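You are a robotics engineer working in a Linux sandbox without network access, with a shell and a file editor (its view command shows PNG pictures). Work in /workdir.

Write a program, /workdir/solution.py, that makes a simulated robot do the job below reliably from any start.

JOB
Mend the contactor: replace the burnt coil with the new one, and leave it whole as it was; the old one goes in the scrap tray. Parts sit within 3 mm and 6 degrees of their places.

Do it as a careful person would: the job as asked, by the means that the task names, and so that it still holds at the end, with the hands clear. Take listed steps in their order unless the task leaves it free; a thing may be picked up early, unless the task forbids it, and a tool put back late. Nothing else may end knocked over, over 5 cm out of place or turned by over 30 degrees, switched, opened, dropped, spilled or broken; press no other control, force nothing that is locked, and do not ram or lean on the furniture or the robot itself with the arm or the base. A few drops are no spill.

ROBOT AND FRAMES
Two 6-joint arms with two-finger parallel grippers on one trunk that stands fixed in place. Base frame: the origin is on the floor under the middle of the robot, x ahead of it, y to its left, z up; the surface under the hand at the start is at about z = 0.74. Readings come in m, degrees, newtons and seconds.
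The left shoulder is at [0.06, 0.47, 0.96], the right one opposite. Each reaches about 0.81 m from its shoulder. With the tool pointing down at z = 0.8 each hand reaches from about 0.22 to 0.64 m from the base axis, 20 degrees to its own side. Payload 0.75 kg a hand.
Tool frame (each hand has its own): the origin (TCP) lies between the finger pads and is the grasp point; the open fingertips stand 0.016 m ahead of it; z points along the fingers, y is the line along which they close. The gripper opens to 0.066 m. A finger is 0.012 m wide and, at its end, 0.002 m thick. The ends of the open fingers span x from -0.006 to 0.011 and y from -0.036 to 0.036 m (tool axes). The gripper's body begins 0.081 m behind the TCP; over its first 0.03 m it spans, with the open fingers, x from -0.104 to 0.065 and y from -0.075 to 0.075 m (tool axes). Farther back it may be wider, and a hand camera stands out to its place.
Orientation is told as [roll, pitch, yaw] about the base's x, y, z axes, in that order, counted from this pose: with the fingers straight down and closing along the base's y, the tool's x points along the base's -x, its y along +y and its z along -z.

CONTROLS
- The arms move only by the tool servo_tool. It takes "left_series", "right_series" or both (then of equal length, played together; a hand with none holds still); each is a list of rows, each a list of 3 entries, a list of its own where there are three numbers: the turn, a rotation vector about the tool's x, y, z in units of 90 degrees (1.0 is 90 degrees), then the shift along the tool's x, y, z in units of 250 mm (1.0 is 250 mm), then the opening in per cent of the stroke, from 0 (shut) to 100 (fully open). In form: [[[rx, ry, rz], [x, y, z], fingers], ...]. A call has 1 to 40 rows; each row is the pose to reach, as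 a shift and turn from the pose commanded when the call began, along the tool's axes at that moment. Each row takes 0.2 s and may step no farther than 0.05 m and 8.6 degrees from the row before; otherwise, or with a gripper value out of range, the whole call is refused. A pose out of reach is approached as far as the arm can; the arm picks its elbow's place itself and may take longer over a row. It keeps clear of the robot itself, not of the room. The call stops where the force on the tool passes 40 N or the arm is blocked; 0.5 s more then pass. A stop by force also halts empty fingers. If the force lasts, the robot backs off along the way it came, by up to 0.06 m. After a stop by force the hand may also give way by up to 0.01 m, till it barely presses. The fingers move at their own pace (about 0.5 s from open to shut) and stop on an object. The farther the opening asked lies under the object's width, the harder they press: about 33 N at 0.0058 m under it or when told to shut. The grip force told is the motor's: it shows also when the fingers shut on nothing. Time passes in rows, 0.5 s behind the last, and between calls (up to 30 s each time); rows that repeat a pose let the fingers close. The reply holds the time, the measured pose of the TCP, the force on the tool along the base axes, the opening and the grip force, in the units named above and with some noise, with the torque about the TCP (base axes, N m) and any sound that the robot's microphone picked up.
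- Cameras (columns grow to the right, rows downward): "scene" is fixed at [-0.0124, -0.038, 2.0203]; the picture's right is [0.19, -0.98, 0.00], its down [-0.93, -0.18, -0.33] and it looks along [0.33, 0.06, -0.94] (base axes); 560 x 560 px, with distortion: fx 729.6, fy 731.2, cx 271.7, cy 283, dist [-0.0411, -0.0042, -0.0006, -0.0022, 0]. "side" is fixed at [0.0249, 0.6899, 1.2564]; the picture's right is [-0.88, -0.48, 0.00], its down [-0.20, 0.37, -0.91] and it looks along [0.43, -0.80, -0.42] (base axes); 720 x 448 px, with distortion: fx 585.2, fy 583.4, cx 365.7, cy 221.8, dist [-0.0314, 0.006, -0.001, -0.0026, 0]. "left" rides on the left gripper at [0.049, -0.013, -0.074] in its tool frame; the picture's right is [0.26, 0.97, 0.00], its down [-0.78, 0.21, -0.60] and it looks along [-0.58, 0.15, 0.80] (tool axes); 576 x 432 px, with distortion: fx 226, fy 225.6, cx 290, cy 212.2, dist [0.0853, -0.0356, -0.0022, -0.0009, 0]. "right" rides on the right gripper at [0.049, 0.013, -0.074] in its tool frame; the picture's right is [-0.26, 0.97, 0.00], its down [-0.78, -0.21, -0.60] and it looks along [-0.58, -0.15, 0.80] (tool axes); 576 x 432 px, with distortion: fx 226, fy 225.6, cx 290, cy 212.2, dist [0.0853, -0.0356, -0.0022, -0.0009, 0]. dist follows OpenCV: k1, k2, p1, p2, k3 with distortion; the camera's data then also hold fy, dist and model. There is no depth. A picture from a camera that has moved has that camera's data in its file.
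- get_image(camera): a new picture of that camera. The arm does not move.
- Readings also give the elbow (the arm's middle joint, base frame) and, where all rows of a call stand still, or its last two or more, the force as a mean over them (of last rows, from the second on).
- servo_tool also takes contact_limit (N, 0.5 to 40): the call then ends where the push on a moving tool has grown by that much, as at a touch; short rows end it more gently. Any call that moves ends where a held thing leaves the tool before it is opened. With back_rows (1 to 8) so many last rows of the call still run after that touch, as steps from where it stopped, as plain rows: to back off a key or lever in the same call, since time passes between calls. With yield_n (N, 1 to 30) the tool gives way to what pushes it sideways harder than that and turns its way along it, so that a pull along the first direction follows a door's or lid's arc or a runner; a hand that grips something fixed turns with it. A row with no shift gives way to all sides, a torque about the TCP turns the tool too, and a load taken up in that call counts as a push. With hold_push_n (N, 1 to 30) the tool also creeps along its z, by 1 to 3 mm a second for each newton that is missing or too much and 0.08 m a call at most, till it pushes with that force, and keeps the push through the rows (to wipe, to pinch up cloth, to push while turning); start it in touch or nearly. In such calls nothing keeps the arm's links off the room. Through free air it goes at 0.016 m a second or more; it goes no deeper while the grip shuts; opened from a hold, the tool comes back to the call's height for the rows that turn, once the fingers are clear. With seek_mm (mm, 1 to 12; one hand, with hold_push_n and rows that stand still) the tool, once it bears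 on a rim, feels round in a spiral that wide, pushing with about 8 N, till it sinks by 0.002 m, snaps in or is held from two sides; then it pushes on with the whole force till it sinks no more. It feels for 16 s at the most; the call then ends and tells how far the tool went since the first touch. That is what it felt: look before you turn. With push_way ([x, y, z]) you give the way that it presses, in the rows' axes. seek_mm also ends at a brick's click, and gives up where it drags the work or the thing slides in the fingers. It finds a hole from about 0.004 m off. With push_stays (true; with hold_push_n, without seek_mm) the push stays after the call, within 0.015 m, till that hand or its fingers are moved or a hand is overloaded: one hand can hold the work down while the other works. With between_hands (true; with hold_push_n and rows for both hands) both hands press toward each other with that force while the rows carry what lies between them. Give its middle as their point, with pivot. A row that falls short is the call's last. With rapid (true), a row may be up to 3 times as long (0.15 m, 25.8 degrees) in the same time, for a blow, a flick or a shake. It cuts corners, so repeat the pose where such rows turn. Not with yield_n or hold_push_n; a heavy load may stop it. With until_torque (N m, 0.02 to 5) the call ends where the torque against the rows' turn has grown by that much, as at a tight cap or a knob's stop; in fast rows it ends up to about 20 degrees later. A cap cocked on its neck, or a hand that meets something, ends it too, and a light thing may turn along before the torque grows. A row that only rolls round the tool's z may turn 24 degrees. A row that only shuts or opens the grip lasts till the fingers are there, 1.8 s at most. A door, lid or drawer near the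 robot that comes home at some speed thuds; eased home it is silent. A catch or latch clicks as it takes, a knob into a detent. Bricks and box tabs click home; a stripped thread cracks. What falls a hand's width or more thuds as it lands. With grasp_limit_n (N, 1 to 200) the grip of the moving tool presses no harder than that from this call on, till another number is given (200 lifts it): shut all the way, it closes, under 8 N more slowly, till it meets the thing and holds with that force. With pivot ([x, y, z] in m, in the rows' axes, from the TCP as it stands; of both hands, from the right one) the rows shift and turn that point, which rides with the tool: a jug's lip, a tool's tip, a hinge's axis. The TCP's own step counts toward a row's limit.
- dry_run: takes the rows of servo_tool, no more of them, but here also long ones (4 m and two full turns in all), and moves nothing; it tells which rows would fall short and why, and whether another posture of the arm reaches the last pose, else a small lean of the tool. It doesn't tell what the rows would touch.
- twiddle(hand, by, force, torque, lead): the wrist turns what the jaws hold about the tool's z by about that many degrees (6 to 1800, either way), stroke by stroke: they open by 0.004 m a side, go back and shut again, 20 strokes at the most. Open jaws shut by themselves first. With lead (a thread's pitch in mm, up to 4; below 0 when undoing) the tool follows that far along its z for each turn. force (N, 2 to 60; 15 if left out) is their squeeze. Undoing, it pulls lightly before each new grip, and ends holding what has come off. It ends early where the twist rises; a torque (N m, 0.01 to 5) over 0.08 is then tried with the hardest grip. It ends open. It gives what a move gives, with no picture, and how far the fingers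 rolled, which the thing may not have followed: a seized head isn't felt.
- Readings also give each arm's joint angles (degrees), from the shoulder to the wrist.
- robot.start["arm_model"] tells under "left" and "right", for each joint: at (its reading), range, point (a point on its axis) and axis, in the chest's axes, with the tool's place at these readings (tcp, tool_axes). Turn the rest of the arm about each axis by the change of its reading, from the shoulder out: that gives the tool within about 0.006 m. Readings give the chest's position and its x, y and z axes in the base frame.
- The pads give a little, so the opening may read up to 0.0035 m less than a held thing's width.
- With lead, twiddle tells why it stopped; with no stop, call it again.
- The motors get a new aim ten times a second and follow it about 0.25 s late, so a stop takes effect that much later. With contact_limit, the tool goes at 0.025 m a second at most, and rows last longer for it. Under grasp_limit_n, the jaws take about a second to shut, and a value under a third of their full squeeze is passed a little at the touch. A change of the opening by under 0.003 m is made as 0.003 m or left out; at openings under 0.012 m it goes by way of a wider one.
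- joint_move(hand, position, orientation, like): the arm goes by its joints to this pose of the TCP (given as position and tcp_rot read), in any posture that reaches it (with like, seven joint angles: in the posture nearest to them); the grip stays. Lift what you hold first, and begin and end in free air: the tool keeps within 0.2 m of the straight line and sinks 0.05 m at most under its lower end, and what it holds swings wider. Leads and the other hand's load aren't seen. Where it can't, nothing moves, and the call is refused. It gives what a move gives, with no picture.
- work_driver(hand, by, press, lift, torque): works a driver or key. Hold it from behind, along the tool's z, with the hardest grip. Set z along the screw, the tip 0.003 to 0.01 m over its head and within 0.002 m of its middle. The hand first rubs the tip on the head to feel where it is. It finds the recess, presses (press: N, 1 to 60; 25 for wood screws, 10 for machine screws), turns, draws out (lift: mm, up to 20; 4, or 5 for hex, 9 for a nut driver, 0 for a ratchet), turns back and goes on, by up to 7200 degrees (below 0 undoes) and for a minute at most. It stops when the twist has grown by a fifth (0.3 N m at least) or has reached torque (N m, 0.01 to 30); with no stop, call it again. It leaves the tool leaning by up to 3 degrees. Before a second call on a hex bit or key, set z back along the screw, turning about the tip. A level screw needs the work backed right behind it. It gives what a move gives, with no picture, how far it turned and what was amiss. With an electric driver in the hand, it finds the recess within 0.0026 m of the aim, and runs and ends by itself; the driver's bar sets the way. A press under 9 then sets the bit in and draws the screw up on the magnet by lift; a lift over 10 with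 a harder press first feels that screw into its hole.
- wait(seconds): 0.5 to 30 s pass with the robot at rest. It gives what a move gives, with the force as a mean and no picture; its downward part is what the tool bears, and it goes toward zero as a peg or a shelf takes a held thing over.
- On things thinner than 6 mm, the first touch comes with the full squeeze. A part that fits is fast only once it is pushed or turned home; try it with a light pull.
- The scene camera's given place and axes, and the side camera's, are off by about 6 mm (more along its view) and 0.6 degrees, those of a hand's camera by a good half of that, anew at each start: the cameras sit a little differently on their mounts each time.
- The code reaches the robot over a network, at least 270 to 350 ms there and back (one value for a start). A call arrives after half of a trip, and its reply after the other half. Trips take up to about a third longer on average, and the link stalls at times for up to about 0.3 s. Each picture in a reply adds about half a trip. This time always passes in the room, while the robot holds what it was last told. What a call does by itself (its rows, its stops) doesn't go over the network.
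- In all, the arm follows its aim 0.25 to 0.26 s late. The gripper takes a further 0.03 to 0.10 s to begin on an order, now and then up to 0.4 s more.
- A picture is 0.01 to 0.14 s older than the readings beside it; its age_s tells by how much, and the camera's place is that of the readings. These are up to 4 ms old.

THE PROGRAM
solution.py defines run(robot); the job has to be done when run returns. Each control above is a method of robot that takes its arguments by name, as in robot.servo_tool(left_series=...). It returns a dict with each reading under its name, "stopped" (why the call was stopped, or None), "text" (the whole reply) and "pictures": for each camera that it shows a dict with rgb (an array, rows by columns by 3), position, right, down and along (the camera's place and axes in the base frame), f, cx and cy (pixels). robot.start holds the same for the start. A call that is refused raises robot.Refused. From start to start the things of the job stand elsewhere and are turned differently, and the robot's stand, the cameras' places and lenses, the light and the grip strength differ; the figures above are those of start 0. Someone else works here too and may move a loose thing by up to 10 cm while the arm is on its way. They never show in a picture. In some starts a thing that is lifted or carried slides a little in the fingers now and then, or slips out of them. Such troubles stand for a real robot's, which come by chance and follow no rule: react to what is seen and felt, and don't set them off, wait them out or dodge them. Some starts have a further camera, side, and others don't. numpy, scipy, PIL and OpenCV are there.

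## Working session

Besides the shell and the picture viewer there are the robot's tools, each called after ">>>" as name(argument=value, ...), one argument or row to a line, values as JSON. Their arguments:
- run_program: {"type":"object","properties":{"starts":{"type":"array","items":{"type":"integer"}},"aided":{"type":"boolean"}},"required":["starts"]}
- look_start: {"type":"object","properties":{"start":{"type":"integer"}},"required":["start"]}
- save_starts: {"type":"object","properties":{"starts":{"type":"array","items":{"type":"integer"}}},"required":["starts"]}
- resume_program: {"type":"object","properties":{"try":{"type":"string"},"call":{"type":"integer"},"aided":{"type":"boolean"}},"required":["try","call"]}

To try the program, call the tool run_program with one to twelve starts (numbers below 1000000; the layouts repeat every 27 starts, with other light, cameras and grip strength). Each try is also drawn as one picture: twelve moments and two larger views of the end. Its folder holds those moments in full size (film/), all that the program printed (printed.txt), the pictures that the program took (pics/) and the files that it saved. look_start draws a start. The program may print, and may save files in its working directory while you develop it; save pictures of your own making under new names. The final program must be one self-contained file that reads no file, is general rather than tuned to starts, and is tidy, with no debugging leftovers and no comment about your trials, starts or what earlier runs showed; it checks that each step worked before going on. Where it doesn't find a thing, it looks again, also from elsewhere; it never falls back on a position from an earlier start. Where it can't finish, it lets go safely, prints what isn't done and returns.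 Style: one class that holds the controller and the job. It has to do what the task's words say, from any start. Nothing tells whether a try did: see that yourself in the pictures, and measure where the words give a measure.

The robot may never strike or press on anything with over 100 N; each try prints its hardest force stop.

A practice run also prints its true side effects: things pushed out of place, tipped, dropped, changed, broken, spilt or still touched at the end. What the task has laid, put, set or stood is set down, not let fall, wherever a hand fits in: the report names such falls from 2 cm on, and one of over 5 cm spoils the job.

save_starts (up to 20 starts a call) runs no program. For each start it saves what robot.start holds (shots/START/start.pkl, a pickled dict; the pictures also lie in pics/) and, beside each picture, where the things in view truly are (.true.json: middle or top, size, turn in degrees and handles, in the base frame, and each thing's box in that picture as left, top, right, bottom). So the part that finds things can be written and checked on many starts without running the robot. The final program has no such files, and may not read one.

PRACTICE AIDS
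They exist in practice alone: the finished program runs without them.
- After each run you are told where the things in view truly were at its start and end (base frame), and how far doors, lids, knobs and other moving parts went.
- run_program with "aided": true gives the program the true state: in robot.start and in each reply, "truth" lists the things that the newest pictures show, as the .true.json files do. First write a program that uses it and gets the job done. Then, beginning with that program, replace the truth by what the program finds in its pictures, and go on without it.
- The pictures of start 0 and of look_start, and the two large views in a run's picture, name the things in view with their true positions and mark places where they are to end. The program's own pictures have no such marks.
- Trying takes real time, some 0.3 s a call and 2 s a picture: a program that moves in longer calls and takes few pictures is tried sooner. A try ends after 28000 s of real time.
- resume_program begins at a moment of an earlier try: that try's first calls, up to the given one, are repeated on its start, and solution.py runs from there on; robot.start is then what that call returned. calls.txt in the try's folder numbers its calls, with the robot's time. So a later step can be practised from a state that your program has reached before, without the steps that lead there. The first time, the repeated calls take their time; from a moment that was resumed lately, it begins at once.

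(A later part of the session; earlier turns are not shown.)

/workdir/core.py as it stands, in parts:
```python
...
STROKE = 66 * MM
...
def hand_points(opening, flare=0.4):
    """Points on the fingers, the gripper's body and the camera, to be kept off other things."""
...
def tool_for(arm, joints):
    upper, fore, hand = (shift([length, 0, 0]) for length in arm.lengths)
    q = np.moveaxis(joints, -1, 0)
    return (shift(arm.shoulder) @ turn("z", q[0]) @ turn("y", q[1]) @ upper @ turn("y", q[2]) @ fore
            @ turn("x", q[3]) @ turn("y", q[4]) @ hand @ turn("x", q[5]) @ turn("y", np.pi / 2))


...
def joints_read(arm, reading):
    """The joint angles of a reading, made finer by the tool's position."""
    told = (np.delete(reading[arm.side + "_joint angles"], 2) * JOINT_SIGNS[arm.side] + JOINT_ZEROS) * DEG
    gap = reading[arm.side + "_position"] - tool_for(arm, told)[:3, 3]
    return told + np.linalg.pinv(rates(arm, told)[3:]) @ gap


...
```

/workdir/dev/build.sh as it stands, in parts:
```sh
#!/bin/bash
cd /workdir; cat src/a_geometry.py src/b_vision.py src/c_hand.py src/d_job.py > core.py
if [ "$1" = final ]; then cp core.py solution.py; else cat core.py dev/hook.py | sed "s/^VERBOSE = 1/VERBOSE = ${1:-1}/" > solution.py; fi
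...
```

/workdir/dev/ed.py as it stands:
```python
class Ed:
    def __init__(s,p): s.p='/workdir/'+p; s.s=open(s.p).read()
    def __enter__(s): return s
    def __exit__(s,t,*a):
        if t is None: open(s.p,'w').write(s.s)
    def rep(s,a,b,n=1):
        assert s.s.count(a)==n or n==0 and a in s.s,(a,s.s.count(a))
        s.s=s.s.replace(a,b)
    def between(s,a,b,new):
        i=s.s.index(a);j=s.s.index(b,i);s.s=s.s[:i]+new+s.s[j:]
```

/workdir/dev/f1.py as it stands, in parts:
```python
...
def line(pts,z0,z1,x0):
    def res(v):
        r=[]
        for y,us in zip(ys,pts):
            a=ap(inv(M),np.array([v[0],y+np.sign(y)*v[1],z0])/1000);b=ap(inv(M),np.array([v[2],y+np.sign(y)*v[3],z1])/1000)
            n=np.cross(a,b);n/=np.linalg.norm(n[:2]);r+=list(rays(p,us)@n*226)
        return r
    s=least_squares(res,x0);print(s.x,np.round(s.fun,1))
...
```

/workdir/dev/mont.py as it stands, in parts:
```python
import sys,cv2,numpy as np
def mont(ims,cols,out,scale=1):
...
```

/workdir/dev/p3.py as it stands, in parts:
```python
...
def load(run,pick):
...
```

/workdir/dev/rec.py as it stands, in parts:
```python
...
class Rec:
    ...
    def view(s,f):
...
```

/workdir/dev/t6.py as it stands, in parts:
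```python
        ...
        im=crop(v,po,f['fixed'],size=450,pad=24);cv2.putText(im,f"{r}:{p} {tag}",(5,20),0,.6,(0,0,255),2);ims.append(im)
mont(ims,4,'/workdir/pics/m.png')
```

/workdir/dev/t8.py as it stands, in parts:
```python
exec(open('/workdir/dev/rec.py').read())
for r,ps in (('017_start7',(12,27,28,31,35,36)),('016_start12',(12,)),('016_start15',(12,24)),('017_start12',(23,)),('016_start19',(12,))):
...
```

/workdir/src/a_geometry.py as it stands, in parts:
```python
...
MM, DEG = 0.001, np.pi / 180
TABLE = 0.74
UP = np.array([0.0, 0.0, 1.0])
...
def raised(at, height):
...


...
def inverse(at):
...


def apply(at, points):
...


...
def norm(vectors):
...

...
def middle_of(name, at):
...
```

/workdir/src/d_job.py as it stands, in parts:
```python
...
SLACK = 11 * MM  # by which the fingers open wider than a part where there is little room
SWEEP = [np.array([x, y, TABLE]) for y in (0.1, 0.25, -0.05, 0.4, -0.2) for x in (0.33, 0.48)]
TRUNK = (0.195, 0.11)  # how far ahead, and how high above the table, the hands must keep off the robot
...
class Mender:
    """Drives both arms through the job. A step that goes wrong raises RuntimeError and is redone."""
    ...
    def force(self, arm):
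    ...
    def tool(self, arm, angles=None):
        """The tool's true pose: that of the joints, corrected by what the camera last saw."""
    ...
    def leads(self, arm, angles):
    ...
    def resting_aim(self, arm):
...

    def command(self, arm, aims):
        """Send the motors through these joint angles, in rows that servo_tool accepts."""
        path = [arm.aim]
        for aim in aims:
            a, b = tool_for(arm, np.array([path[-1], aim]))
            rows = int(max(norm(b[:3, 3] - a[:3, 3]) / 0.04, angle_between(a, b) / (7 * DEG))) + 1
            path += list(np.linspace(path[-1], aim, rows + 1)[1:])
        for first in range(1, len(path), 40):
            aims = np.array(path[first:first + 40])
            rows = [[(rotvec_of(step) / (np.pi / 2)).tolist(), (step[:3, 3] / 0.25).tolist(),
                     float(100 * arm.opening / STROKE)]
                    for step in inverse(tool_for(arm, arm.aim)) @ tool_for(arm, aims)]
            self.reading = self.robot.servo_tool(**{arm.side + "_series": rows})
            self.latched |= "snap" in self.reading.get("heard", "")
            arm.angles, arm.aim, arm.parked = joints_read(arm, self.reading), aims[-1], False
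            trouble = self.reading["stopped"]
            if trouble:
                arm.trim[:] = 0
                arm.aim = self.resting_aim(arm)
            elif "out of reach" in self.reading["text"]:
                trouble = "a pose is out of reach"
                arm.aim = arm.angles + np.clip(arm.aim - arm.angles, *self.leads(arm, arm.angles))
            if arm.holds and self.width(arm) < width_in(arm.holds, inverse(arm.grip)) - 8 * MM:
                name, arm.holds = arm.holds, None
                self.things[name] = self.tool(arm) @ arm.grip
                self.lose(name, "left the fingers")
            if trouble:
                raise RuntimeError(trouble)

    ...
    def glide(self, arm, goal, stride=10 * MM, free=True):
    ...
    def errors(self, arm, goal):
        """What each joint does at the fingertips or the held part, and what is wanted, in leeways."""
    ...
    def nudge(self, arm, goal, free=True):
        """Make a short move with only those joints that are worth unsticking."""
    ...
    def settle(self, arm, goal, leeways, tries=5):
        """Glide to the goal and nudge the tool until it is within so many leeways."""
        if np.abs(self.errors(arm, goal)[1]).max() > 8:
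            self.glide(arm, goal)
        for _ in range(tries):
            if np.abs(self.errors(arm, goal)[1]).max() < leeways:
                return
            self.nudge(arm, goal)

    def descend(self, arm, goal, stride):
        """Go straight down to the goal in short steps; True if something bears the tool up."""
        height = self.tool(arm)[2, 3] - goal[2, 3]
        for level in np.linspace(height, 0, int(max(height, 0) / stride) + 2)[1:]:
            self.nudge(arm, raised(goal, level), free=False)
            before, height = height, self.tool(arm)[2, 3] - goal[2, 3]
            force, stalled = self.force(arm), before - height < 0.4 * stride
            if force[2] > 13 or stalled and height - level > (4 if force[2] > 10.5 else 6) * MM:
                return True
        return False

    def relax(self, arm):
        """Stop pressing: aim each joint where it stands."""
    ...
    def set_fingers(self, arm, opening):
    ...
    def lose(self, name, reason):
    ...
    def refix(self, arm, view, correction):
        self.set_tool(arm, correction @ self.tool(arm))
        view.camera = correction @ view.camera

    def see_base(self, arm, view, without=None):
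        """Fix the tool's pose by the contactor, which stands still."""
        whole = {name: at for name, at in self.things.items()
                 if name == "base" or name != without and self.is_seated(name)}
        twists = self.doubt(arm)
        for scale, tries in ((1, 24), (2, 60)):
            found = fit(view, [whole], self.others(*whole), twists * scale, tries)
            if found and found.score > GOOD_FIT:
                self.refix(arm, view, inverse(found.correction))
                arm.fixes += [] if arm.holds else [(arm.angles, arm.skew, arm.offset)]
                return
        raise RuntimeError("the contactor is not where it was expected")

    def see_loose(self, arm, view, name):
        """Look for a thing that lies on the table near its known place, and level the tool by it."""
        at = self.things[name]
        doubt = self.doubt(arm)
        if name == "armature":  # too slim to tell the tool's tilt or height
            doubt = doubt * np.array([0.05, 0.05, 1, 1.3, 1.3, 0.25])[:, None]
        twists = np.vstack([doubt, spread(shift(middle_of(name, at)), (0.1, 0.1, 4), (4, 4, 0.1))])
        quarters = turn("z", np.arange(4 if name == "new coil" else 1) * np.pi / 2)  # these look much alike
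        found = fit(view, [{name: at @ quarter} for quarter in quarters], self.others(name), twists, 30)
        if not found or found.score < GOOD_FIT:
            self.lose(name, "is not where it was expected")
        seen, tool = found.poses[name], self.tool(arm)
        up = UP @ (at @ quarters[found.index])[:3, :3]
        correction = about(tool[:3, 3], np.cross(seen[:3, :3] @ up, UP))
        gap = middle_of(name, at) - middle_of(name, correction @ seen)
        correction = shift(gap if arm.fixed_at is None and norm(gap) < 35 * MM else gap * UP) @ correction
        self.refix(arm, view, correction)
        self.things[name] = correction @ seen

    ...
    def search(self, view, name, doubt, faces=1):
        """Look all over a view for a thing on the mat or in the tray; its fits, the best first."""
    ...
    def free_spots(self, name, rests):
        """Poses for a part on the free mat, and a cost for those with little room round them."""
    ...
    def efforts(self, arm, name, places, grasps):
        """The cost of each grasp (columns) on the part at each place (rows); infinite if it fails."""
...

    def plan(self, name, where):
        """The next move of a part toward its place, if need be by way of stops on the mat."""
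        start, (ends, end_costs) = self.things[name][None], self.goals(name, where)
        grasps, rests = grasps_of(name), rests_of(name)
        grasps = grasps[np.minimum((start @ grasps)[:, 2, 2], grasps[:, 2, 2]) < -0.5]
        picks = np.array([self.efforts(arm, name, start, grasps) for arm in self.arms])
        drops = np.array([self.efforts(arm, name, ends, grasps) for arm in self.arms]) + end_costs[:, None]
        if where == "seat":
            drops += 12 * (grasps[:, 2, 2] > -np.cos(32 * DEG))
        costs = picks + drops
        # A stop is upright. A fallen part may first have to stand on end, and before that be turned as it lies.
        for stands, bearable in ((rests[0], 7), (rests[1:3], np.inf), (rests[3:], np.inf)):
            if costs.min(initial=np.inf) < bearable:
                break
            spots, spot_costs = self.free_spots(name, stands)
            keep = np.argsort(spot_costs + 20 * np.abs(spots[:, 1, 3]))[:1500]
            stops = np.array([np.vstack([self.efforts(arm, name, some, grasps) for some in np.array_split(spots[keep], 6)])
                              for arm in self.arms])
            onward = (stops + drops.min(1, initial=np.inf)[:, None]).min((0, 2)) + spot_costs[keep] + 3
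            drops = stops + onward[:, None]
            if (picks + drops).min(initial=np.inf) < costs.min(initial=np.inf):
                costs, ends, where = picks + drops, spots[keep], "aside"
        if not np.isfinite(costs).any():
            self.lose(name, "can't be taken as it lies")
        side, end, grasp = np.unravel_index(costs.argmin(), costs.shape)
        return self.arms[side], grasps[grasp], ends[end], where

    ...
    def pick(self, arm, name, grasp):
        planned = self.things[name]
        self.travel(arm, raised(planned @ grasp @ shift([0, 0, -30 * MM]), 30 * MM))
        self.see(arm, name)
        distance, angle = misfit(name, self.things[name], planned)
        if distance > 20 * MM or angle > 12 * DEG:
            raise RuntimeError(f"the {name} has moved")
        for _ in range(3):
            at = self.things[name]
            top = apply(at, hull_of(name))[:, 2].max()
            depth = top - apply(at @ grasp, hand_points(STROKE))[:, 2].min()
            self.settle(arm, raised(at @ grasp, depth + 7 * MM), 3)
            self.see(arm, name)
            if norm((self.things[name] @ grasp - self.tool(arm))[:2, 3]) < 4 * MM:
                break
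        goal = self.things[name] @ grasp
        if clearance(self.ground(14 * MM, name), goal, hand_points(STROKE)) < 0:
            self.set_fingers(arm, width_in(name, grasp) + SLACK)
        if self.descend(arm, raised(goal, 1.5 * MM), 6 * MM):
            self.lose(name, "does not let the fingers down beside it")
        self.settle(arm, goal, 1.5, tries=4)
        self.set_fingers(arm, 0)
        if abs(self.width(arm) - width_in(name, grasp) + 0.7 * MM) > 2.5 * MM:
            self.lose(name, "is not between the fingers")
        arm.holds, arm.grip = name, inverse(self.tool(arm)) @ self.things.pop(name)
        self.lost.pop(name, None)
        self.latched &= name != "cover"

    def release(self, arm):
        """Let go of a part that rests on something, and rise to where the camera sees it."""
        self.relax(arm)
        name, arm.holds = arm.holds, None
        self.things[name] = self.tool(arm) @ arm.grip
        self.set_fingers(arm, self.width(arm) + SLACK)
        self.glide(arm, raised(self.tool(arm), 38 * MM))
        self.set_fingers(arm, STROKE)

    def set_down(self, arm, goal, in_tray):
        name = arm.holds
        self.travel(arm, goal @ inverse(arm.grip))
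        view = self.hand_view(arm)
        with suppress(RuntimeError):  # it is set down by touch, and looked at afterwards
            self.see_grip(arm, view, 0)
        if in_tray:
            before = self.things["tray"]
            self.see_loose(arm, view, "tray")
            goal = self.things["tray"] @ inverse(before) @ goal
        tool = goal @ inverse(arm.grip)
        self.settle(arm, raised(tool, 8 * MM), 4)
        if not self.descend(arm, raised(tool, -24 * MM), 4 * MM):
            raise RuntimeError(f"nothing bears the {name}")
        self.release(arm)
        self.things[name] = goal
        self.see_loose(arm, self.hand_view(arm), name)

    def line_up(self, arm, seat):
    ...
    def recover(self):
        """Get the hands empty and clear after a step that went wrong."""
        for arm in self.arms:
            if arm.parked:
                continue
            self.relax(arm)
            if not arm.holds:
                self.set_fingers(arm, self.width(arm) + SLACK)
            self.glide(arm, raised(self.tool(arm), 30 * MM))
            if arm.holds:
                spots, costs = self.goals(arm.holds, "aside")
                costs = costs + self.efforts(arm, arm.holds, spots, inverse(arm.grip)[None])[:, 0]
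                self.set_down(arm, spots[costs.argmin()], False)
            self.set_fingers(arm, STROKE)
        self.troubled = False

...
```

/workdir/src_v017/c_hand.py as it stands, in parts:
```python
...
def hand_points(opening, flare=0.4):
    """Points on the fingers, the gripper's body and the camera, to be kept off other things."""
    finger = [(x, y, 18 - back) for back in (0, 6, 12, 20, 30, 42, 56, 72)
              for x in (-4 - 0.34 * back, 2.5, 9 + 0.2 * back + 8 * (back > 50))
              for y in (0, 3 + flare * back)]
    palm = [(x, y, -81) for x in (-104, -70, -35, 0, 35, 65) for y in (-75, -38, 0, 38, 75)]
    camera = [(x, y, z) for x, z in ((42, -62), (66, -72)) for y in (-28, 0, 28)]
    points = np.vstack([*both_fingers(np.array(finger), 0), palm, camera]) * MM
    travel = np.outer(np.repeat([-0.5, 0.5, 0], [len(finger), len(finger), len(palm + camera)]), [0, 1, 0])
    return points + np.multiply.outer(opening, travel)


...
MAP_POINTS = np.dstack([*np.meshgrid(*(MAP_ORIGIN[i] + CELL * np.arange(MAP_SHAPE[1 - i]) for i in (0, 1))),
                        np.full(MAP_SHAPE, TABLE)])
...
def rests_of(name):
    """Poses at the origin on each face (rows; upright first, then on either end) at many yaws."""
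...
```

>>> run_program(
  starts=[30],
)

```text
start 30: the program ran to its end; ended at 231 s after 702 calls; force stops 0; side effects: none; picture: runs/019_start30/film.png
truly, at the start (base frame, m): new coil middle [0.299, -0.109, 0.755], turned -146.0 degrees; arc cover middle [0.35, -0.005, 0.809], turned -90.0 degrees; burnt coil middle [0.35, -0.005, 0.767], turned -90.0 degrees; scrap tray top [0.355, -0.22, 0.744], turned -90.0 degrees; scrap tray middle [0.355, -0.22, 0.755], turned -90.0 degrees; leaflet middle [0.572, -0.047, 0.873], turned -79.0 degrees; blue plug middle [0.275, -0.421, 0.746], turned -90.0 degrees; black plug middle [0.315, -0.433, 0.746], turned -90.0 degrees; brown plug middle [0.235, -0.421, 0.746], turned -90.0 degrees; green plug middle [0.195, -0.433, 0.746], turned -90.0 degrees
truly, at the end (base frame, m): new coil middle [0.299, -0.109, 0.755], turned -146.0 degrees; arc cover middle [0.35, -0.005, 0.809], turned -90.0 degrees; burnt coil middle [0.35, -0.005, 0.767], turned -90.0 degrees; scrap tray top [0.355, -0.22, 0.744], turned -90.0 degrees; black plug middle [0.315, -0.433, 0.746], turned -90.0 degrees; blue plug middle [0.275, -0.421, 0.746], turned -90.0 degrees; brown plug middle [0.235, -0.421, 0.746], turned -90.0 degrees; green plug middle [0.195, -0.433, 0.746], turned -90.0 degrees; scrap tray middle [0.355, -0.22, 0.755], turned -90.0 degrees; wiring chart middle [0.649, -0.52, 0.873], turned -90.0 degrees
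['stopped', 'text', 'right hand would fall short', 'pictures']
```

```bash
cd /workdir && cat > dev/q1.py <<'EOF'
exec(open('/workdir/dev/rec.py').read())
import re,collections
P=pickle.load(open('/workdir/runs/019_start30/probe.pkl','rb'))
print(collections.Counter(re.sub(r'[\d.]+','#',p[4])[:170] for p in P).most_common(8))
bad=np.array(['short' in p[4] and '15' in p[4].split('(')[0] or 'REFUSED' in p[4] for p in P]); print(bad.sum(), sum('short' in p[4] for p in P))
for p in [p for p in P if 'short' in p[4]][:6]: print(p[4][:300])
EOF
python3 dev/q1.py
```

```text
[('every row is in reach', 481), ("right hand would fall short: row # (row #: the arm would meet the robot's body; short by # m and # degrees; no clear posture reaches the last pose from here; it does with", 34), ("left hand would fall short: row # (row #: the arm would meet the robot's body; short by # m and # degrees; no clear posture reaches the last pose from here; it does with ", 28), ("right hand would fall short: row #, # (row #: the arm would meet the robot's body; short by # m and # degrees; no clear posture reaches the last pose from here; it does w", 21), ('left hand would fall short: row #, #, #, # (row #: joint # at its end (# is at the shoulder); short by # m and # degrees; another posture of the arm reaches the last pose', 17), ('right hand would fall short: row #, #, #, # (row #: joint # at its end (# is at the shoulder); short by # m and # degrees; another posture of the arm reaches the last pos', 14), ('left hand would fall short: row #, #, #, #, # (row #: joint # at its end (# is at the shoulder); short by # m and # degrees; another posture of the arm reaches the last p', 13), ("left hand would fall short: row #, # (row #: the arm would meet the robot's body; short by # m and # degrees;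 no clear posture reaches the last pose from here; it does wi", 12)]
217 219
left hand would fall short: row 10, 11, 12, 13, 14, 15 (row 10: joint 6 at its end (1 is at the shoulder); short by 0.01 m and 53.0 degrees; another posture of the arm reaches the last pose)
left hand would fall short: row 15 (row 15: the arm would meet the robot's body; short by 0.01 m and 0.0 degrees; no clear posture reaches the last pose from here; it does with the tool turned by [5.0, 14.0, 0.0] degrees about the base axes)
left hand would fall short: row 11, 12, 13, 14, 15 (row 11: joint 6 at its end (1 is at the shoulder); short by 0.008 m and 43.0 degrees; another posture of the arm reaches the last pose)
left hand would fall short: row 13, 14, 15 (row 13: the arm would meet the robot's body; short by 0.017 m and 0.0 degrees; no clear posture reaches the last pose from here; it does with the tool turned by [-4.0, 11.0, 9.0] degrees about the base axes)
left hand would fall short: row 12, 13, 14, 15 (row 12: joint 6 at its end (1 is at the shoulder); short by 0.01 m and 49.0 degrees; another posture of the arm reaches the last pose)
left hand would fall short: row 12, 13, 14, 15 (row 12: joint 6 at its end (1 is at the shoulder); short by 0.009 m and 51.0 degrees; another posture of the arm reaches the last pose)
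```

```bash
cd /workdir && cat > dev/q1.py <<'EOF'
exec(open('/workdir/dev/rec.py').read())
import re,collections
P=pickle.load(open('/workdir/runs/019_start30/probe.pkl','rb'))
kind=np.array([0 if 'every' in p[4] else 1 if 'body' in p[4] else 2 for p in P])
Q=np.array([p[2] for p in P])/DEG; T=np.array([p[1] for p in P]); W=np.array([p[3] for p in P]); S=np.array([p[0]=='left' for p in P])
for k in (0,1,2):
    for s in (1,0): m=(kind==k)&(S==s); print(k,s,m.sum(),Q[m].min(0).round(),Q[m].max(0).round())
print(collections.Counter(re.search(r'joint \d',p[4]).group(0) for p,k in zip(P,kind) if k==2 and 'joint' in p[4]))
for i in np.flatnonzero(kind==2)[::9]: print(P[i][0],Q[i].round(),P[i][4][24:130])
im=np.full((700,1400,3),255,np.uint8)
for i in range(len(P)):
    if kind[i]<2:
        c=(0,0,255) if kind[i] else (0,160,0)
        cv2.circle(im,(int(350-W[i,1]*1000),int(600-W[i,0]*1500)),3,c,-1); cv2.circle(im,(int(1050-T[i,1,3]*1000),int(800-T[i,0,3]*1500)),3,c,-1)
for x in (.1,.15,.2,.25,.3): cv2.line(im,(0,int(600-x*1500)),(700,int(600-x*1500)),(200,200,200));cv2.putText(im,str(x),(0,int(600-x*1500)),0,.5,0); cv2.line(im,(700,int(800-x*1500)),(1400,int(800-x*1500)),(200,200,200));cv2.putText(im,str(x),(700,int(800-x*1500)),0,.5,0)
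cv2.imwrite('/workdir/pics/m.png',im)
EOF
python3 dev/q1.py
```

```text
0 1 244 [ -82.  -76.   41. -125.   20. -159.] [-18. -16. 126. 137. 113. 159.]
0 0 237 [  17.  -75.   41. -105.   20. -157.] [ 86. -16. 126. 137. 112. 158.]
1 1 54 [ -88.  -64.   43.  -82.   21. -159.] [-50. -13. 125. 108. 100.  97.]
1 0 69 [  48.  -65.   40. -117.   22. -106.] [ 88. -19. 122. 139. 104. 156.]
2 1 52 [-87. -65.  41. -28.  22.  14.] [-39. -20. 126. 174.  87. 159.]
2 0 44 [  38.  -68.   42. -151.   22. -159.] [ 89. -13. 121.  17.  84.  -4.]
Counter({'joint 6': 86, 'joint 4': 2, 'joint 2': 1})
left [-64. -28.  55.   1.  62. 156.] rt: row 10, 11, 12, 13, 14, 15 (row 10: joint 6 at its end (1 is at the shoulder); short by 0.01 m and 53.
left [-46. -52. 112.  61.  25.  84.] rt: row 12, 13, 14, 15 (row 12: joint 6 at its end (1 is at the shoulder); short by 0.006 m and 52.0 degre
left [-60. -65. 121.   6.  34. 141.] rt: row 11, 12, 13, 14, 15 (row 11: joint 6 at its end (1 is at the shoulder); short by 0.005 m and 52.0 d
left [-64. -30.  55.  -1.  58. 148.] rt: row 11, 12, 13, 14, 15 (row 11: joint 6 at its end (1 is at the shoulder); short by 0.009 m and 47.0 d
left [-73. -55. 112.  33.  39.  90.] rt: row 12, 13, 14, 15 (row 12: joint 6 at its end (1 is at the shoulder); short by 0.009 m and 74.0 degre
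left [-52. -53. 126. 127.  34.  33.] rt: row 11, 12, 13, 14, 15 (row 11: joint 6 at its end (1 is at the shoulder); short by 0.008 m and 49.0 d
right [  55.  -49.   99.  -10.   31. -144.] ort: row 11, 12, 13, 14, 15 (row 11: joint 6 at its end (1 is at the shoulder); short by 0.006 m and 43.0 
right [  74.  -26.   46.  -31.   40. -124.] ort: row 11 (row 11: the arm is stretched; short by 0.059 m and 277.0 degrees; another posture of the arm 
right [  70.  -30.   54.    2.   61. -117.] ort: row 12, 13, 14, 15 (row 12: joint 6 at its end (1 is at the shoulder); short by 0.013 m and 67.0 degr
right [ 74. -41.  97. -96.  42. -31.] ort: row 12, 13, 14, 15 (row 12: joint 6 at its end (1 is at the shoulder); short by 0.013 m and 66.0 degr
right [  66.  -32.   56.  -23.   46. -131.] ort: row 11, 12, 13, 14, 15 (row 11: joint 6 at its end (1 is at the shoulder); short by 0.01 m and 48.0 d
```

View /workdir/pics/m.png

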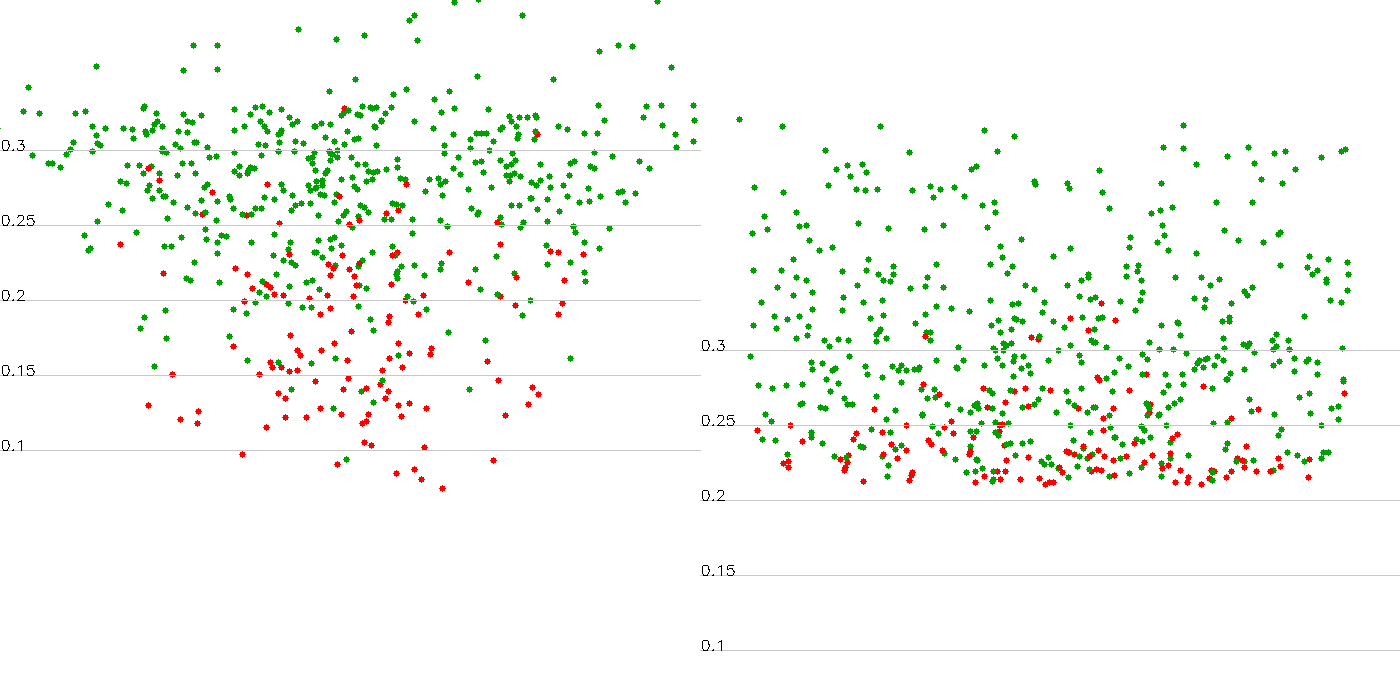

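```bash
cd /workdir && cat > dev/q2.py <<'EOF'
exec(open('/workdir/dev/rec.py').read())
P=[p for p in pickle.load(open('/workdir/runs/019_start30/probe.pkl','rb')) if 'every' in p[4] or 'body' in p[4]]
bad=np.array(['body' in p[4] for p in P]);T=np.array([p[1] for p in P]); W=np.array([p[3] for p in P]);Q=np.array([p[2] for p in P])/DEG
def rule(pts,x,h): q=apply(T,pts); return ((q[...,0]<x)&(q[...,2]<TABLE+h)).any(1)
H=hand_points(STROKE)
r=rule(H,.195,.11); print('now: missed',(bad&~r).sum(),'needless',(r&~bad).sum(),'of',bad.sum(),(~bad).sum())
for i in np.flatnonzero(bad&~r)[:30]: print(P[i][0],T[i,:3,3]*1000,'wrist',W[i]*1000,'x',T[i,:3,0],Q[i].round(),P[i][4].split('short by')[1][:8])
res=[]
for name,pts in [('H',H)]+[(f'rear{b} {xa}',np.vstack([H,np.array([(x,y,-b) for x in (xa,0,50) for y in (-50,0,50)])*MM])) for b in (110,140,170,200) for xa in (-104,-60)]:
    for x in np.arange(.16,.23,.005):
        for h in np.arange(.08,.2,.01): r=rule(pts,x,h); res.append((4*(bad&~r).sum()+(r&~bad).sum(),(bad&~r).sum(),(r&~bad).sum(),name,round(x,3),round(h,2)))
for r in sorted(res)[:10]: print(r)
for r in sorted(r for r in res if r[3]=='H')[:5]: print(r)
EOF
python3 dev/q2.py
```

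```text
now: missed 0 needless 127 of 123 481
(np.int64(38), np.int64(1), np.int64(34), 'rear110 -104', np.float64(0.175), np.float64(0.1))
(np.int64(42), np.int64(2), np.int64(34), 'rear110 -104', np.float64(0.18), np.float64(0.09))
(np.int64(43), np.int64(1), np.int64(39), 'rear170 -104', np.float64(0.175), np.float64(0.1))
(np.int64(44), np.int64(1), np.int64(40), 'rear140 -104', np.float64(0.175), np.float64(0.1))
(np.int64(46), np.int64(3), np.int64(34), 'H', np.float64(0.175), np.float64(0.1))
(np.int64(46), np.int64(3), np.int64(34), 'rear110 -60', np.float64(0.175), np.float64(0.1))
(np.int64(46), np.int64(3), np.int64(34), 'rear200 -60', np.float64(0.175), np.float64(0.1))
(np.int64(47), np.int64(2), np.int64(39), 'rear140 -104', np.float64(0.18), np.float64(0.09))
(np.int64(47), np.int64(3), np.int64(35), 'rear170 -60', np.float64(0.175), np.float64(0.1))
(np.int64(47), np.int64(3), np.int64(35), 'rear200 -104', np.float64(0.175), np.float64(0.1))
(np.int64(46), np.int64(3), np.int64(34), 'H', np.float64(0.175), np.float64(0.1))
(np.int64(50), np.int64(4), np.int64(34), 'H', np.float64(0.18), np.float64(0.09))
(np.int64(56), np.int64(2), np.int64(48), 'H', np.float64(0.19), np.float64(0.08))
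(np.int64(58), np.int64(1), np.int64(54), 'H', np.float64(0.185), np.float64(0.09))
(np.int64(59), np.int64(2), np.int64(51), 'H', np.float64(0.18), np.float64(0.1))
```

```bash
cd /workdir && cat > dev/q3.py <<'EOF'
exec(open('/workdir/dev/rec.py').read())
R=Rec('018_start30');m=Mender(SimpleNamespace(start=R.start));arm=m.arms[1]
q=joints_read(arm,R.log[222][2]);t=tool_for(arm,q);print(q/DEG,t,np.arccos(-t[2,2])/DEG)
p=apply(t,hand_points(.031));k=np.argsort(p[:,0])[:8];print((p[k]-TABLE*UP)*1000);print('wrist',(t[:3,3]-arm.lengths[2]*t[:3,2]-TABLE*UP)*1000,arm.lengths)
P=[p for p in pickle.load(open('/workdir/runs/019_start30/probe.pkl','rb')) if 'every' in p[4] or 'body' in p[4]]
T=np.array([p[1] for p in P]);bad=np.array(['body' in p[4] for p in P]);lean=np.arccos(-T[:,2,2])/DEG
W=np.array([p[3] for p in P])
for i in np.flatnonzero((W[:,0]<.2)&(lean>38)):
    print(int(bad[i]),P[i][0],(W[i]-TABLE*UP)*1000,round(lean[i]),'xz',T[i,2,0].round(2),(P[i][2]/DEG).round(), P[i][4].split('short by')[1][:8] if bad[i] else '')
EOF
python3 dev/q3.py | head -70
```

```text
[ 76.01 -35.69  90.37 -65.87  63.89 141.1 ] [[-0.54  0.31  0.78  0.32]
 [ 0.19  0.95 -0.24 -0.11]
 [-0.82  0.02 -0.57  0.78]
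 [ 0.    0.    0.    1.  ]] 55.15791417848106
[[ 196.98 -148.49   31.35]
 [ 208.27 -113.26   31.94]
 [ 213.18 -154.09   55.97]
 [ 217.84 -105.73   26.13]
 [ 219.86  -77.08   32.54]
 [ 224.47 -118.86   56.55]
 [ 226.38  -79.07   26.58]
 [ 231.45  -40.89   33.14]]
wrist [161.86 -60.51 153.7 ] [0.31 0.3  0.2 ]
1 left [179.05  -1.38 155.13] 54 xz 0.81 [-76. -28.  72.  39.  87.  36.]  0.017 m
1 left [152.23  60.59 218.02] 53 xz 0.77 [-77. -45.  92.  31.  89.  41.]  0.024 m
1 left [199.42 -55.75 228.74] 39 xz 0.63 [-75. -27.  52.  42.  71.  82.]  0.01 m 
1 left [150.38  90.19 200.51] 44 xz 0.66 [-77. -46. 100.  44.  66.  54.]  0.008 m
1 left [ 80.25 -71.18 181.91] 49 xz -0.72 [ -88.  -22.   53.   60.   50. -115.]  0.01 m 
1 left [125.56 151.95 157.17] 55 xz 0.82 [-78. -45. 114.  51.  68.  17.]  0.017 m
0 left [163.03 -48.05 195.11] 46 xz -0.71 [ -79.  -26.   58.   44.   79. -137.] 
0 left [157.91  38.83 166.01] 54 xz -0.76 [ -77.  -35.   85.   76.   53. -150.] 
1 left [130.71 -59.38 170.92] 50 xz 0.77 [-82. -22.  55.  49.  80.  61.]  0.004 m
1 left [171.24 -48.78 151.06] 54 xz 0.77 [-78. -20.  56.  31. 100.  49.]  0.022 m
1 left [155.1  -52.64 202.71] 41 xz 0.63 [-80. -26.  57.  37.  81.  66.]  0.006 m
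0 left [175.95 120.02 211.44] 43 xz -0.64 [ -72.  -50.  105.   89.   27. -102.] 
1 left [162.73  49.65 202.75] 55 xz 0.81 [-76. -42.  89.  57.  73.  53.]  0.037 m
1 left [ 96.78 107.86 181.12] 53 xz 0.8 [-84. -46. 106.  57.  66.  34.]  0.026 m
1 left [145.57  34.7  192.25] 44 xz -0.69 [ -79.  -39.   86.   33.   78. -136.]  0.035 m
1 left [ 84.02 -46.84 194.68] 43 xz -0.63 [-87. -28.  62.  50.  63. -90.]  0.019 m
1 left [184.78 -38.86 186.52] 52 xz 0.78 [-76. -26.  60.  29. 100.  21.]  0.03 m 
1 left [121.68  43.14 156.03] 52 xz -0.75 [ -82.  -35.   88.   89.   40. -112.]  0.032 m
1 left [123.98 -18.46 179.53] 52 xz 0.75 [-83. -30.  71.  53.  74.  32.]  0.028 m
1 left [134.02  64.66 194.58] 45 xz 0.65 [-80. -43.  94.  44.  68.  15.]  0.014 m
1 left [140.42   6.26 173.05] 47 xz 0.73 [-80. -32.  77.  49.  69.  52.]  0.036 m
1 left [127.94  29.96 209.84] 55 xz 0.81 [-81. -41.  85.  51.  79.  49.]  0.032 m
0 left [140.01  58.54 195.03] 55 xz -0.82 [ -79.  -42.   92.   56.   73. -135.] 
1 left [158.14  79.42 227.41] 45 xz 0.71 [-76. -49.  97.  30.  79.  28.]  0.016 m
0 left [146.43 -32.91 227.71] 48 xz -0.74 [-80. -33.  65.  62.  35. -81.] 
1 left [150.36 177.43 163.7 ] 49 xz -0.75 [ -73.  -48.  118.   46.   61. -155.]  0.016 m
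0 left [198.47  94.22 197.35] 47 xz 0.7 [-70. -45.  97.  66.  53.  32.] 
0 left [193.79 116.11 220.44] 49 xz 0.71 [-69. -51. 103.  35.  78.   9.] 
0 left [161.11  14.9  172.06] 52 xz -0.75 [-77. -33.  79.  83.  38. -99.] 
0 left [193.62 -76.69 184.59] 39 xz -0.63 [ -76.  -18.   43.   37.   82. -122.] 
1 left [115.28  83.14 194.34] 44 xz 0.65 [-82. -45.  99.  59.  53.  26.]  0.014 m
1 left [122.01 -51.51 205.6 ] 55 xz -0.8 [ -83.  -28.   60.   44.   94. -147.]  0.011 m
0 right [195.64  -8.36 250.67] 40 xz -0.62 [ 74. -41.  75. -31.  84. 121.] 
0 right [ 161.2  -220.28  173.85] 44 xz -0.7 [ 68. -52. 126. -94.  41. 153.] 
1 right [127.48 -76.32 158.36] 47 xz -0.73 [ 80. -39.  96. -69.  51. 141.]  0.031 m
1 right [137.68  71.99 201.26] 54 xz -0.8 [ 82. -23.  51. -64.  28.  90.]  0.014 m
0 right [ 93.5    3.46 247.94] 41 xz -0.65 [ 86. -41.  77. -53.  46.  93.] 
1 right [121.62  64.57 152.54] 53 xz 0.75 [ 83. -19.  53. -37.  96. -17.]  0.02 m 
1 right [188.85 -39.17 173.62] 40 xz 0.62 [ 73. -35.  84. -19.  79. -35.]  0.035 m
1 right [134.51 -35.46 185.3 ] 46 xz 0.71 [ 80. -38.  86. -40.  74. -30.]  0.025 m
1 right [ 146.18 -148.1   205.46] 44 xz -0.66 [  75.  -53.  113. -112.   23.  120.]  0.035 m
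0 right [195.3   47.61 176.35] 53 xz -0.78 [ 75. -23.  55. -32. 101. 134.] 
1 right [101.73 -74.57 178.73] 53 xz 0.77 [ 84. -42.  97. -64.  62. -26.]  0.029 m
1 right [123.62   8.8  210.22] 48 xz -0.7 [ 82. -36.  74. -65.  46.  88.]  0.014 m
1 right [ 90.56  12.18 230.13] 46 xz -0.71 [ 86. -38.  74. -43.  78. 136.]  0.007 m
1 right [166.55  52.73 222.24] 46 xz -0.72 [ 78. -28.  57. -26. 100. 146.]  0.013 m
1 right [155.23  68.09 172.76] 54 xz 0.78 [ 80. -20.  50. -54.  78. -46.]  0.033 m
1 right [159.6    2.51 172.32] 52 xz -0.76 [ 78. -31.  74. -46.  81. 156.]  0.028 m
0 right [199.1  -63.28 192.64] 39 xz -0.63 [ 71. -41.  89. -38.  67. 145.] 
1 right [  93.02 -143.43  175.5 ] 45 xz 0.7 [ 84. -48. 114. -57.  56. -20.]  0.034 m
0 right [ 140.43 -119.4   209.54] 54 xz -0.78 [ 77. -51. 107. -65.  63. 125.] 
1 right [ 86.84 -64.28 198.24] 40 xz -0.65 [ 86. -44.  96. -56.  52. 122.]  0.004 m
1 right [119.16 -16.24 188.13] 53 xz -0.8 [ 83. -36.  82. -75.  50. 128.]  0.031 m
1 right [167.81 -81.47 181.84] 41 xz -0.66 [ 74. -42.  96. -37.  67. 153.]  0.015 m
1 right [102.9  -21.65 177.96] 55 xz -0.78 [ 85. -36.  83. -83.  45. 141.]  0.035 m
1 right [155.    77.91 183.59] 47 xz -0.71 [ 80. -19.  46. -46.  26.  46.]  0.016 m
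0 right [ 199.77 -180.07  201.69] 55 xz -0.78 [ 64. -54. 116. -78.  56. 127.] 
```

```bash
cd /workdir && python3 - <<'EOF'
exec(open('dev/ed.py').read())
with Ed('src/c_hand.py') as e:
    e.rep('palm = [(x, y, -81) for x in (-104, -70, -35, 0, 35, 65) for y in (-75, -38, 0, 38, 75)]',
          '''palm = [(x, y, -81) for x in (-104, -70, -35, 0, 35, 65) for y in (-75, -38, 0, 38, 75)]
    palm += [(x, y, -111) for x in (-104, 65) for y in (-75, 75)]''')
with Ed('src/d_job.py') as e:
    e.rep('''            if trouble:
                arm.trim[:] = 0
                arm.aim = self.resting_aim(arm)
            elif "out of reach" in self.reading["text"]:
                trouble = "a pose is out of reach"
                arm.aim = arm.angles + np.clip(arm.aim - arm.angles, *self.leads(arm, arm.angles))
''','''            if trouble:
                arm.aim = self.resting_aim(arm)
            elif "out of reach" in self.reading["text"]:
                trouble = "a pose is out of reach"
                self.reckon_aim(arm)
''')
    e.rep('''    def command(self, arm, aims):''','''    def reckon_aim(self, arm):
        """After a mishap, take the motors' aim to be one at which free joints would rest as they do."""
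        arm.trim[:] = 0
        arm.aim = arm.angles + np.clip(arm.aim - arm.angles, *self.leads(arm, arm.angles))

    def command(self, arm, aims):''')
    e.rep('''        """Glide to the goal and nudge the tool until it is within so many leeways."""
        if np.abs(self.errors(arm, goal)[1]).max() > 8:
            self.glide(arm, goal)
        for _ in range(tries):
            if np.abs(self.errors(arm, goal)[1]).max() < leeways:
                return
            self.nudge(arm, goal)
''','''        """Bring the tool within so many leeways of the goal; True if something bears it up."""
        if np.abs(self.errors(arm, goal)[1]).max() > 8:
            self.glide(arm, goal)
        for _ in range(tries):
            if self.force(arm)[2] < TOUCH and np.abs(self.errors(arm, goal)[1]).max() > leeways:
                self.nudge(arm, goal)
        return self.force(arm)[2] > TOUCH
''')
    e.rep('if force[2] > 13 or stalled','if force[2] > TOUCH or stalled')
    e.rep('''SWEEP = [''','''TOUCH = 13  # an upward force, in newtons, that the joints' friction does not explain
SWEEP = [''')
    e.rep('''        view.camera = correction @ view.camera

''','''        view.camera = correction @ view.camera
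        if not arm.holds:
            arm.fixes.append((arm.angles, arm.skew, arm.offset))

''')
    e.rep('''                arm.fixes += [] if arm.holds else [(arm.angles, arm.skew, arm.offset)]
''','')
    e.rep('[0.05, 0.05, 1, 1.3, 1.3, 0.25]','[0.05, 0.05, 1, 1.3, 1.3, 0.5]')
    e.rep('''        if self.descend(arm, raised(goal, 1.5 * MM), 6 * MM):
            self.lose(name, "does not let the fingers down beside it")
        self.settle(arm, goal, 1.5, tries=4)
''','''        if self.descend(arm, raised(goal, 1.5 * MM), 6 * MM) or self.settle(arm, goal, 1.5, tries=4):
            height = (self.tool(arm) - goal)[2, 3]
            if height > 6 * MM:
                self.lose(name, "does not let the fingers down beside it")
            self.relax(arm)
            self.glide(arm, raised(goal, height + 2 * MM))
''')
    e.rep('''        self.release(arm)
        self.things[name] = goal
''','''        self.release(arm)
        arm.offset = arm.offset + (middle_of(name, goal) - middle_of(name, self.things[name])) * UP
        self.things[name] = goal
''')
    e.between('''            self.glide(arm, raised(self.tool(arm), 30 * MM))
            if arm.holds:''','''            self.set_fingers(arm, STROKE)
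        self.troubled''','''            if self.tool(arm)[2, 3] < TABLE + 0.12:
                self.glide(arm, raised(self.tool(arm), 30 * MM))
            self.reckon_aim(arm)
            if arm.holds:
                self.set_down(arm, self.refuge(arm), False)
''')
    e.rep('''    def plan(self, name, where):''','''    def refuge(self, arm):
        """A pose on the mat for the held part, upright if may be, and not where things just went wrong."""
        self.mat &= norm((MAP_POINTS - (self.tool(arm) @ arm.grip)[:3, 3])[..., :2]) > 10 * MM
        for rests in rests_of(arm.holds):
            spots, costs = self.free_spots(arm.holds, rests)
            costs = costs + self.efforts(arm, arm.holds, spots, inverse(arm.grip)[None])[:, 0]
            if np.isfinite(costs).any():
                return spots[costs.argmin()]
        raise RuntimeError(f"there is no room to set down the {arm.holds}")

    def plan(self, name, where):''')
EOF
dev/build.sh 2; cat dev/resume.py; cat dev/p3.py | head -30
```

```text
1278 core.py
# usage: resume.py RUN CALL test.py [verbose]; without CALL lists the snapshots
import sys,pickle,base64,subprocess
d=pickle.load(open(f'/workdir/runs/{sys.argv[1]}/record.pkl','rb'))['states']
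if len(sys.argv)<3: print({k:v[:2] for k,v in d.items()});sys.exit()
subprocess.run(['/workdir/dev/build.sh',(sys.argv+['1'])[4]])
open('/workdir/solution.py','a').write(f'\nBLOB={base64.b64encode(d[int(sys.argv[2])][2])!r}\n'+open(sys.argv[3]).read())
import sys,pickle,zlib,time
exec(open('/workdir/core.py').read())
np.set_printoptions(suppress=True,precision=2,linewidth=200)
def load(run,pick):
    R=pickle.load(open(f'/workdir/runs/{run}/record.pkl','rb'))
    k=[k for k,v in R['states'].items() if v[:2]==pick][-1]
    d=pickle.loads(zlib.decompress(R['states'][k][2]))
    m=Mender.__new__(Mender);m.lost={};vars(m).update(d['rest']);m.arms=[SimpleNamespace(**x) for x in d['arms']]
    return m
def P(m,name,where):
    try: return SimpleNamespace(name=name,**dict(zip(('arm','grasp','goal','where'),m.plan(name,where))))
    except RuntimeError: return None
def show(m,name,mv):
    d=lambda t:f'{np.arcsin(t[2,0])/-DEG:.0f}/{norm(t[:3,3]-mv.arm.lengths[2]*t[:3,2]-mv.arm.shoulder)*1000:.0f}'
    return f' | {mv.name[:3]} {mv.arm.side[0]} {d(m.things[mv.name]@mv.grasp)}>{d(mv.goal@mv.grasp)} {mv.where} up={mv.goal[2,:3].round().astype(int)}'
if __name__=='__main__':
    m=load('016_start14',('recover',()))
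    for n in ('armature','carrier'): print(m.things[n][:2,3],np.arctan2(m.things[n][1,0],m.things[n][0,0])/DEG)
    mv=P(m,'armature','seat');print(mv and show(m,'armature',mv))
    rng=np.random.default_rng(0)
    for run in ('016_start16','016_start21'):
      for name in ('new coil','armature','carrier','cover'):
        for face in (1,3,5):
            m=load(run,('advance',name))
            m.things.pop(name,None)
            for n in ['new coil','armature','carrier','cover'][['new coil','armature','carrier','cover'].index(name)+1:]: assert not m.is_seated(n)
            spots,c=m.free_spots(name,rests_of(name)[face]);i=rng.choice(np.argsort(c)[:len(c)//2]);m.things[name]=spots[i]
            out=f'{name} {face} {spots[i][:2,3]*1000}';t0=time.time()
            for k in range(5):
                mv=P(m,name,'seat')
```

```bash
cd /workdir && python3 - <<'EOF'
exec(open('dev/ed.py').read())
with Ed('src/d_job.py') as e:
    e.rep('''        arm.trim[:] = 0
        arm.aim = arm.angles + np.clip''','''        arm.aim = arm.angles + np.clip''')
    e.rep('''            if trouble:
                arm.aim = self.resting_aim(arm)''','''            if trouble:
                arm.trim[:] = 0
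                arm.aim = self.resting_aim(arm)''')
EOF
dev/build.sh 2; export OMP_NUM_THREADS=1 OPENBLAS_NUM_THREADS=1; timeout 500 python3 dev/p1.py "range(27)" 2>&1 | cut -c1-200
```

```text
1278 core.py
 0 |cov l 5/519>409[-10 185] |car l 10/520>337[-130 125] |arm l 10/519>511[ 90 165] |bur l 10/518>456 |new r 0/504>487[-130 -155] |new l 20/520>494 |arm l 10/511>519 |car l 10/337>520 |cov l 5/409>519
 1 |cov l -0/513>446[ 0 185] |car l 5/514>421[-120 -15] |arm l -0/523>355[-120 125] |bur l 5/511>505[-120 -135] |bur r 30/513>526 |new r 25/469>529[-120 -135] |new l -0/519>521 |arm l -0/355>523 |car 
 2 |cov l 5/519>409[-10 185] |car l 10/520>378[-130  65] |arm l 10/520>311[-110 205] |bur l 20/494>511[-150 -155] |bur r 5/463>509 |new l -5/524>527 |arm l 10/311>520 |car l 10/378>520 |cov l 5/409>51
 3 |cov l 10/512>364[-10 185] |car r 10/521>463[ 130 -235] |arm r 10/521>509[ 110 -115] |bur r 10/519>352 |new r 5/418>535 |arm r 10/509>521 |car r 10/463>521 |cov l 10/364>512 0.4
 4 |cov l 5/519>409[-10 185] |car l 10/520>378[-130  65] |arm l 10/520>311[-110 205] |bur l 20/494>520[-130 -155] |bur r 5/473>511 |new l -5/537>527 |arm l 10/311>520 |car l 10/378>520 |cov l 5/409>51
 5 |cov l 15/526>436[ 10 175] |car l 20/528>322[-110 195] |arm l 20/527>509[-130 -85] |bur r 40/543>397 |new l 20/500>526 |arm l 20/509>527 |car l 20/322>528 |cov l 15/436>526 1.2
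 6 |cov l -0/502>363[-10 175] |car l -0/520>484[110 155] |arm r 20/531>493[ 130 -185] |bur r 20/529>360 |new l 15/524>526[130 55] |new l 15/520>471 |arm r 20/493>531 |car l -0/484>520 |cov l -0/363>50
 7 |cov l -0/461>273[-100 175] |car l -0/475>398[-120  -5] |arm l -0/474>372[ 0 175] |bur l -0/472>503[-120 -125] |bur r 5/522>512 |new l 10/497>496 |arm l -0/372>474 |car l -0/398>475 |cov l -0/273>4
 8 |cov l 5/519>320[-100 175] |car l 10/520>419[ 20 175] |arm l 10/519>517[120 155] |bur r 30/531>383 |new r -0/477>520[-120 -45] |new l 10/505>518 |arm l 10/517>519 |car l 10/419>520 |cov l 5/320>519
 9 |cov l 5/519>409[-10 185] |car l 10/520>393[-130  45] |arm l 10/519>320[-110 185] |bur l 10/518>487[-110 -55] |bur r 15/530>363 |new l 15/536>505 |arm l 10/320>519 |car l 10/393>520 |cov l 5/409>51
10 |cov l 10/518>449[ 0 175] |car l 10/529>435[-120  -5] |arm l 10/529>355[-120 135] |bur l 30/491>523 |new l 5/507>511[-140 -105] |new l 10/505>527 |arm l 10/355>529 |car l 10/435>529 |cov l 10/449>5
11 |cov l 20/524>470[ 20 185] |car l 25/526>400[-120  45] |arm l -20/533>378[-80 185] |bur l 20/534>481[-120 -75] |bur r 20/515>520 |new r -5/517>529[-140 -115] |new l 20/514>534 |arm l -20/378>533 |c
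12 |cov l -0/470>387[-10 185] |car l -0/482>301[-130 125] |arm l 15/450>521[ -30 -155] |bur l -0/479>414 |new l 15/516>510 |arm l 15/521>450 |car l -0/301>482 |cov l -0/387>470 0.4
13 |cov l 15/532>500[ 10 185] |car l 20/532>432[-130 -35] |arm l -20/530>372[-130 105] |bur l 30/518>542 |new l -20/523>401[-110 225] |new l -15/442>536 |arm l -20/372>530 |car l 20/432>532 |cov l 15/
14 |cov l -0/499>402[-10 175] |car l -0/512>422[-130  -5] |arm l -0/512>340[-110 135] |bur l -0/510>477[-150 -85] |bur r 20/517>490 |new l -0/555>510 |arm l -0/340>512 |car l -0/422>512 |cov l -0/402>
15 |cov l 15/526>436[ 10 175] |car l 20/528>353[-130 115] |arm l 20/527>348[-70 215] |bur l 20/526>461 |new r 0/460>438[-130 -165] |new l 30/540>503 |arm l 20/348>527 |car l 20/353>528 |cov l 15/436>5
16 |cov l 5/518>320[-100 175] |car l 10/520>419[ 20 175] |arm l 10/519>516[120 155] |bur r 30/532>403 |new r 30/437>532 |arm l 10/516>519 |car l 10/419>520 |cov l 5/320>518 0.6
17 |cov l -0/470>387[-10 185] |car l -0/482>312[-130 105] |arm l -0/481>285[-110 225] |bur l 15/449>522 |new l -0/399>479 |arm l -0/285>481 |car l -0/312>482 |cov l -0/387>470 0.4
18 |cov l 10/518>450[ 0 175] |car l 10/530>435[-120  -5] |arm l 10/529>355[-120 135] |bur l 10/527>513[-100 -105] |bur r 25/534>509 |new l 10/507>527 |arm l 10/355>529 |car l 10/435>530 |cov l 10/450>
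19 |cov l -0/502>363[-10 175] |car l 5/504>512[130 115] |arm l 5/503>518[190 215] |bur r 20/529>403 |new l 20/538>457 |arm l 5/518>503 |car l 5/512>504 |cov l -0/363>502 0.6
20 |cov l 15/526>436[ 10 175] |car l 20/528>367[-130  95] |arm l 20/527>525[110 195] |bur l 20/526>509[-130 -85] |bur r 0/505>499 |new r -5/383>509[-130 -65] |new l 20/492>526 |arm l 20/525>527 |car l
21 |cov l 15/527>436[ 10 175] |car l 20/528>367[-130  95] |arm l 20/528>330[-90 215] |bur l 20/526>443[-130  -5] |bur r 15/525>443 |new r -0/504>501[-130 -85] |new l 20/510>526 |arm l 20/330>528 |car 
22 |cov l 5/519>320[-100 175] |car l 10/520>419[ 20 175] |arm l 10/520>435[-120  15] |bur r 30/531>418 FAIL |arm l 10/435>520 |car l 10/419>520 |cov l 5/320>519 2.8
23 |cov l -0/499>402[-10 175] |car l -0/513>363[-130  75] |arm l -0/512>510[ 90 155] |bur l 5/498>521[-130 -145] |bur r 10/512>527 |new l -0/450>510 |arm l -0/510>512 |car l -0/363>513 |cov l -0/402>4
24 |cov l 20/524>470[ 20 185] |car l 25/526>400[-120  45] |arm l -20/533>378[-80 185] |bur l 30/515>524[-140 -175] |bur r 20/437>531 |new l 20/484>534 |arm l -20/378>533 |car l 25/400>526 |cov l 20/47
25 |cov l 10/519>450[ 0 175] |car l 10/530>435[-120  -5] |arm l 10/529>356[-120 135] |bur l 30/491>526 |new r 30/533>507[-140 -85] |new l -5/522>535 |arm l 10/356>529 |car l 10/435>530 |cov l 10/450>5
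26 |cov l 5/519>409[-10 185] |car l 10/520>393[-130  45] |arm l 10/519>511[ 90 165] |bur l 30/474>522[-130 -195] |bur r 5/440>511 |new l 10/501>518 |arm l 10/511>519 |car l 10/393>520 |cov l 5/409>519
```

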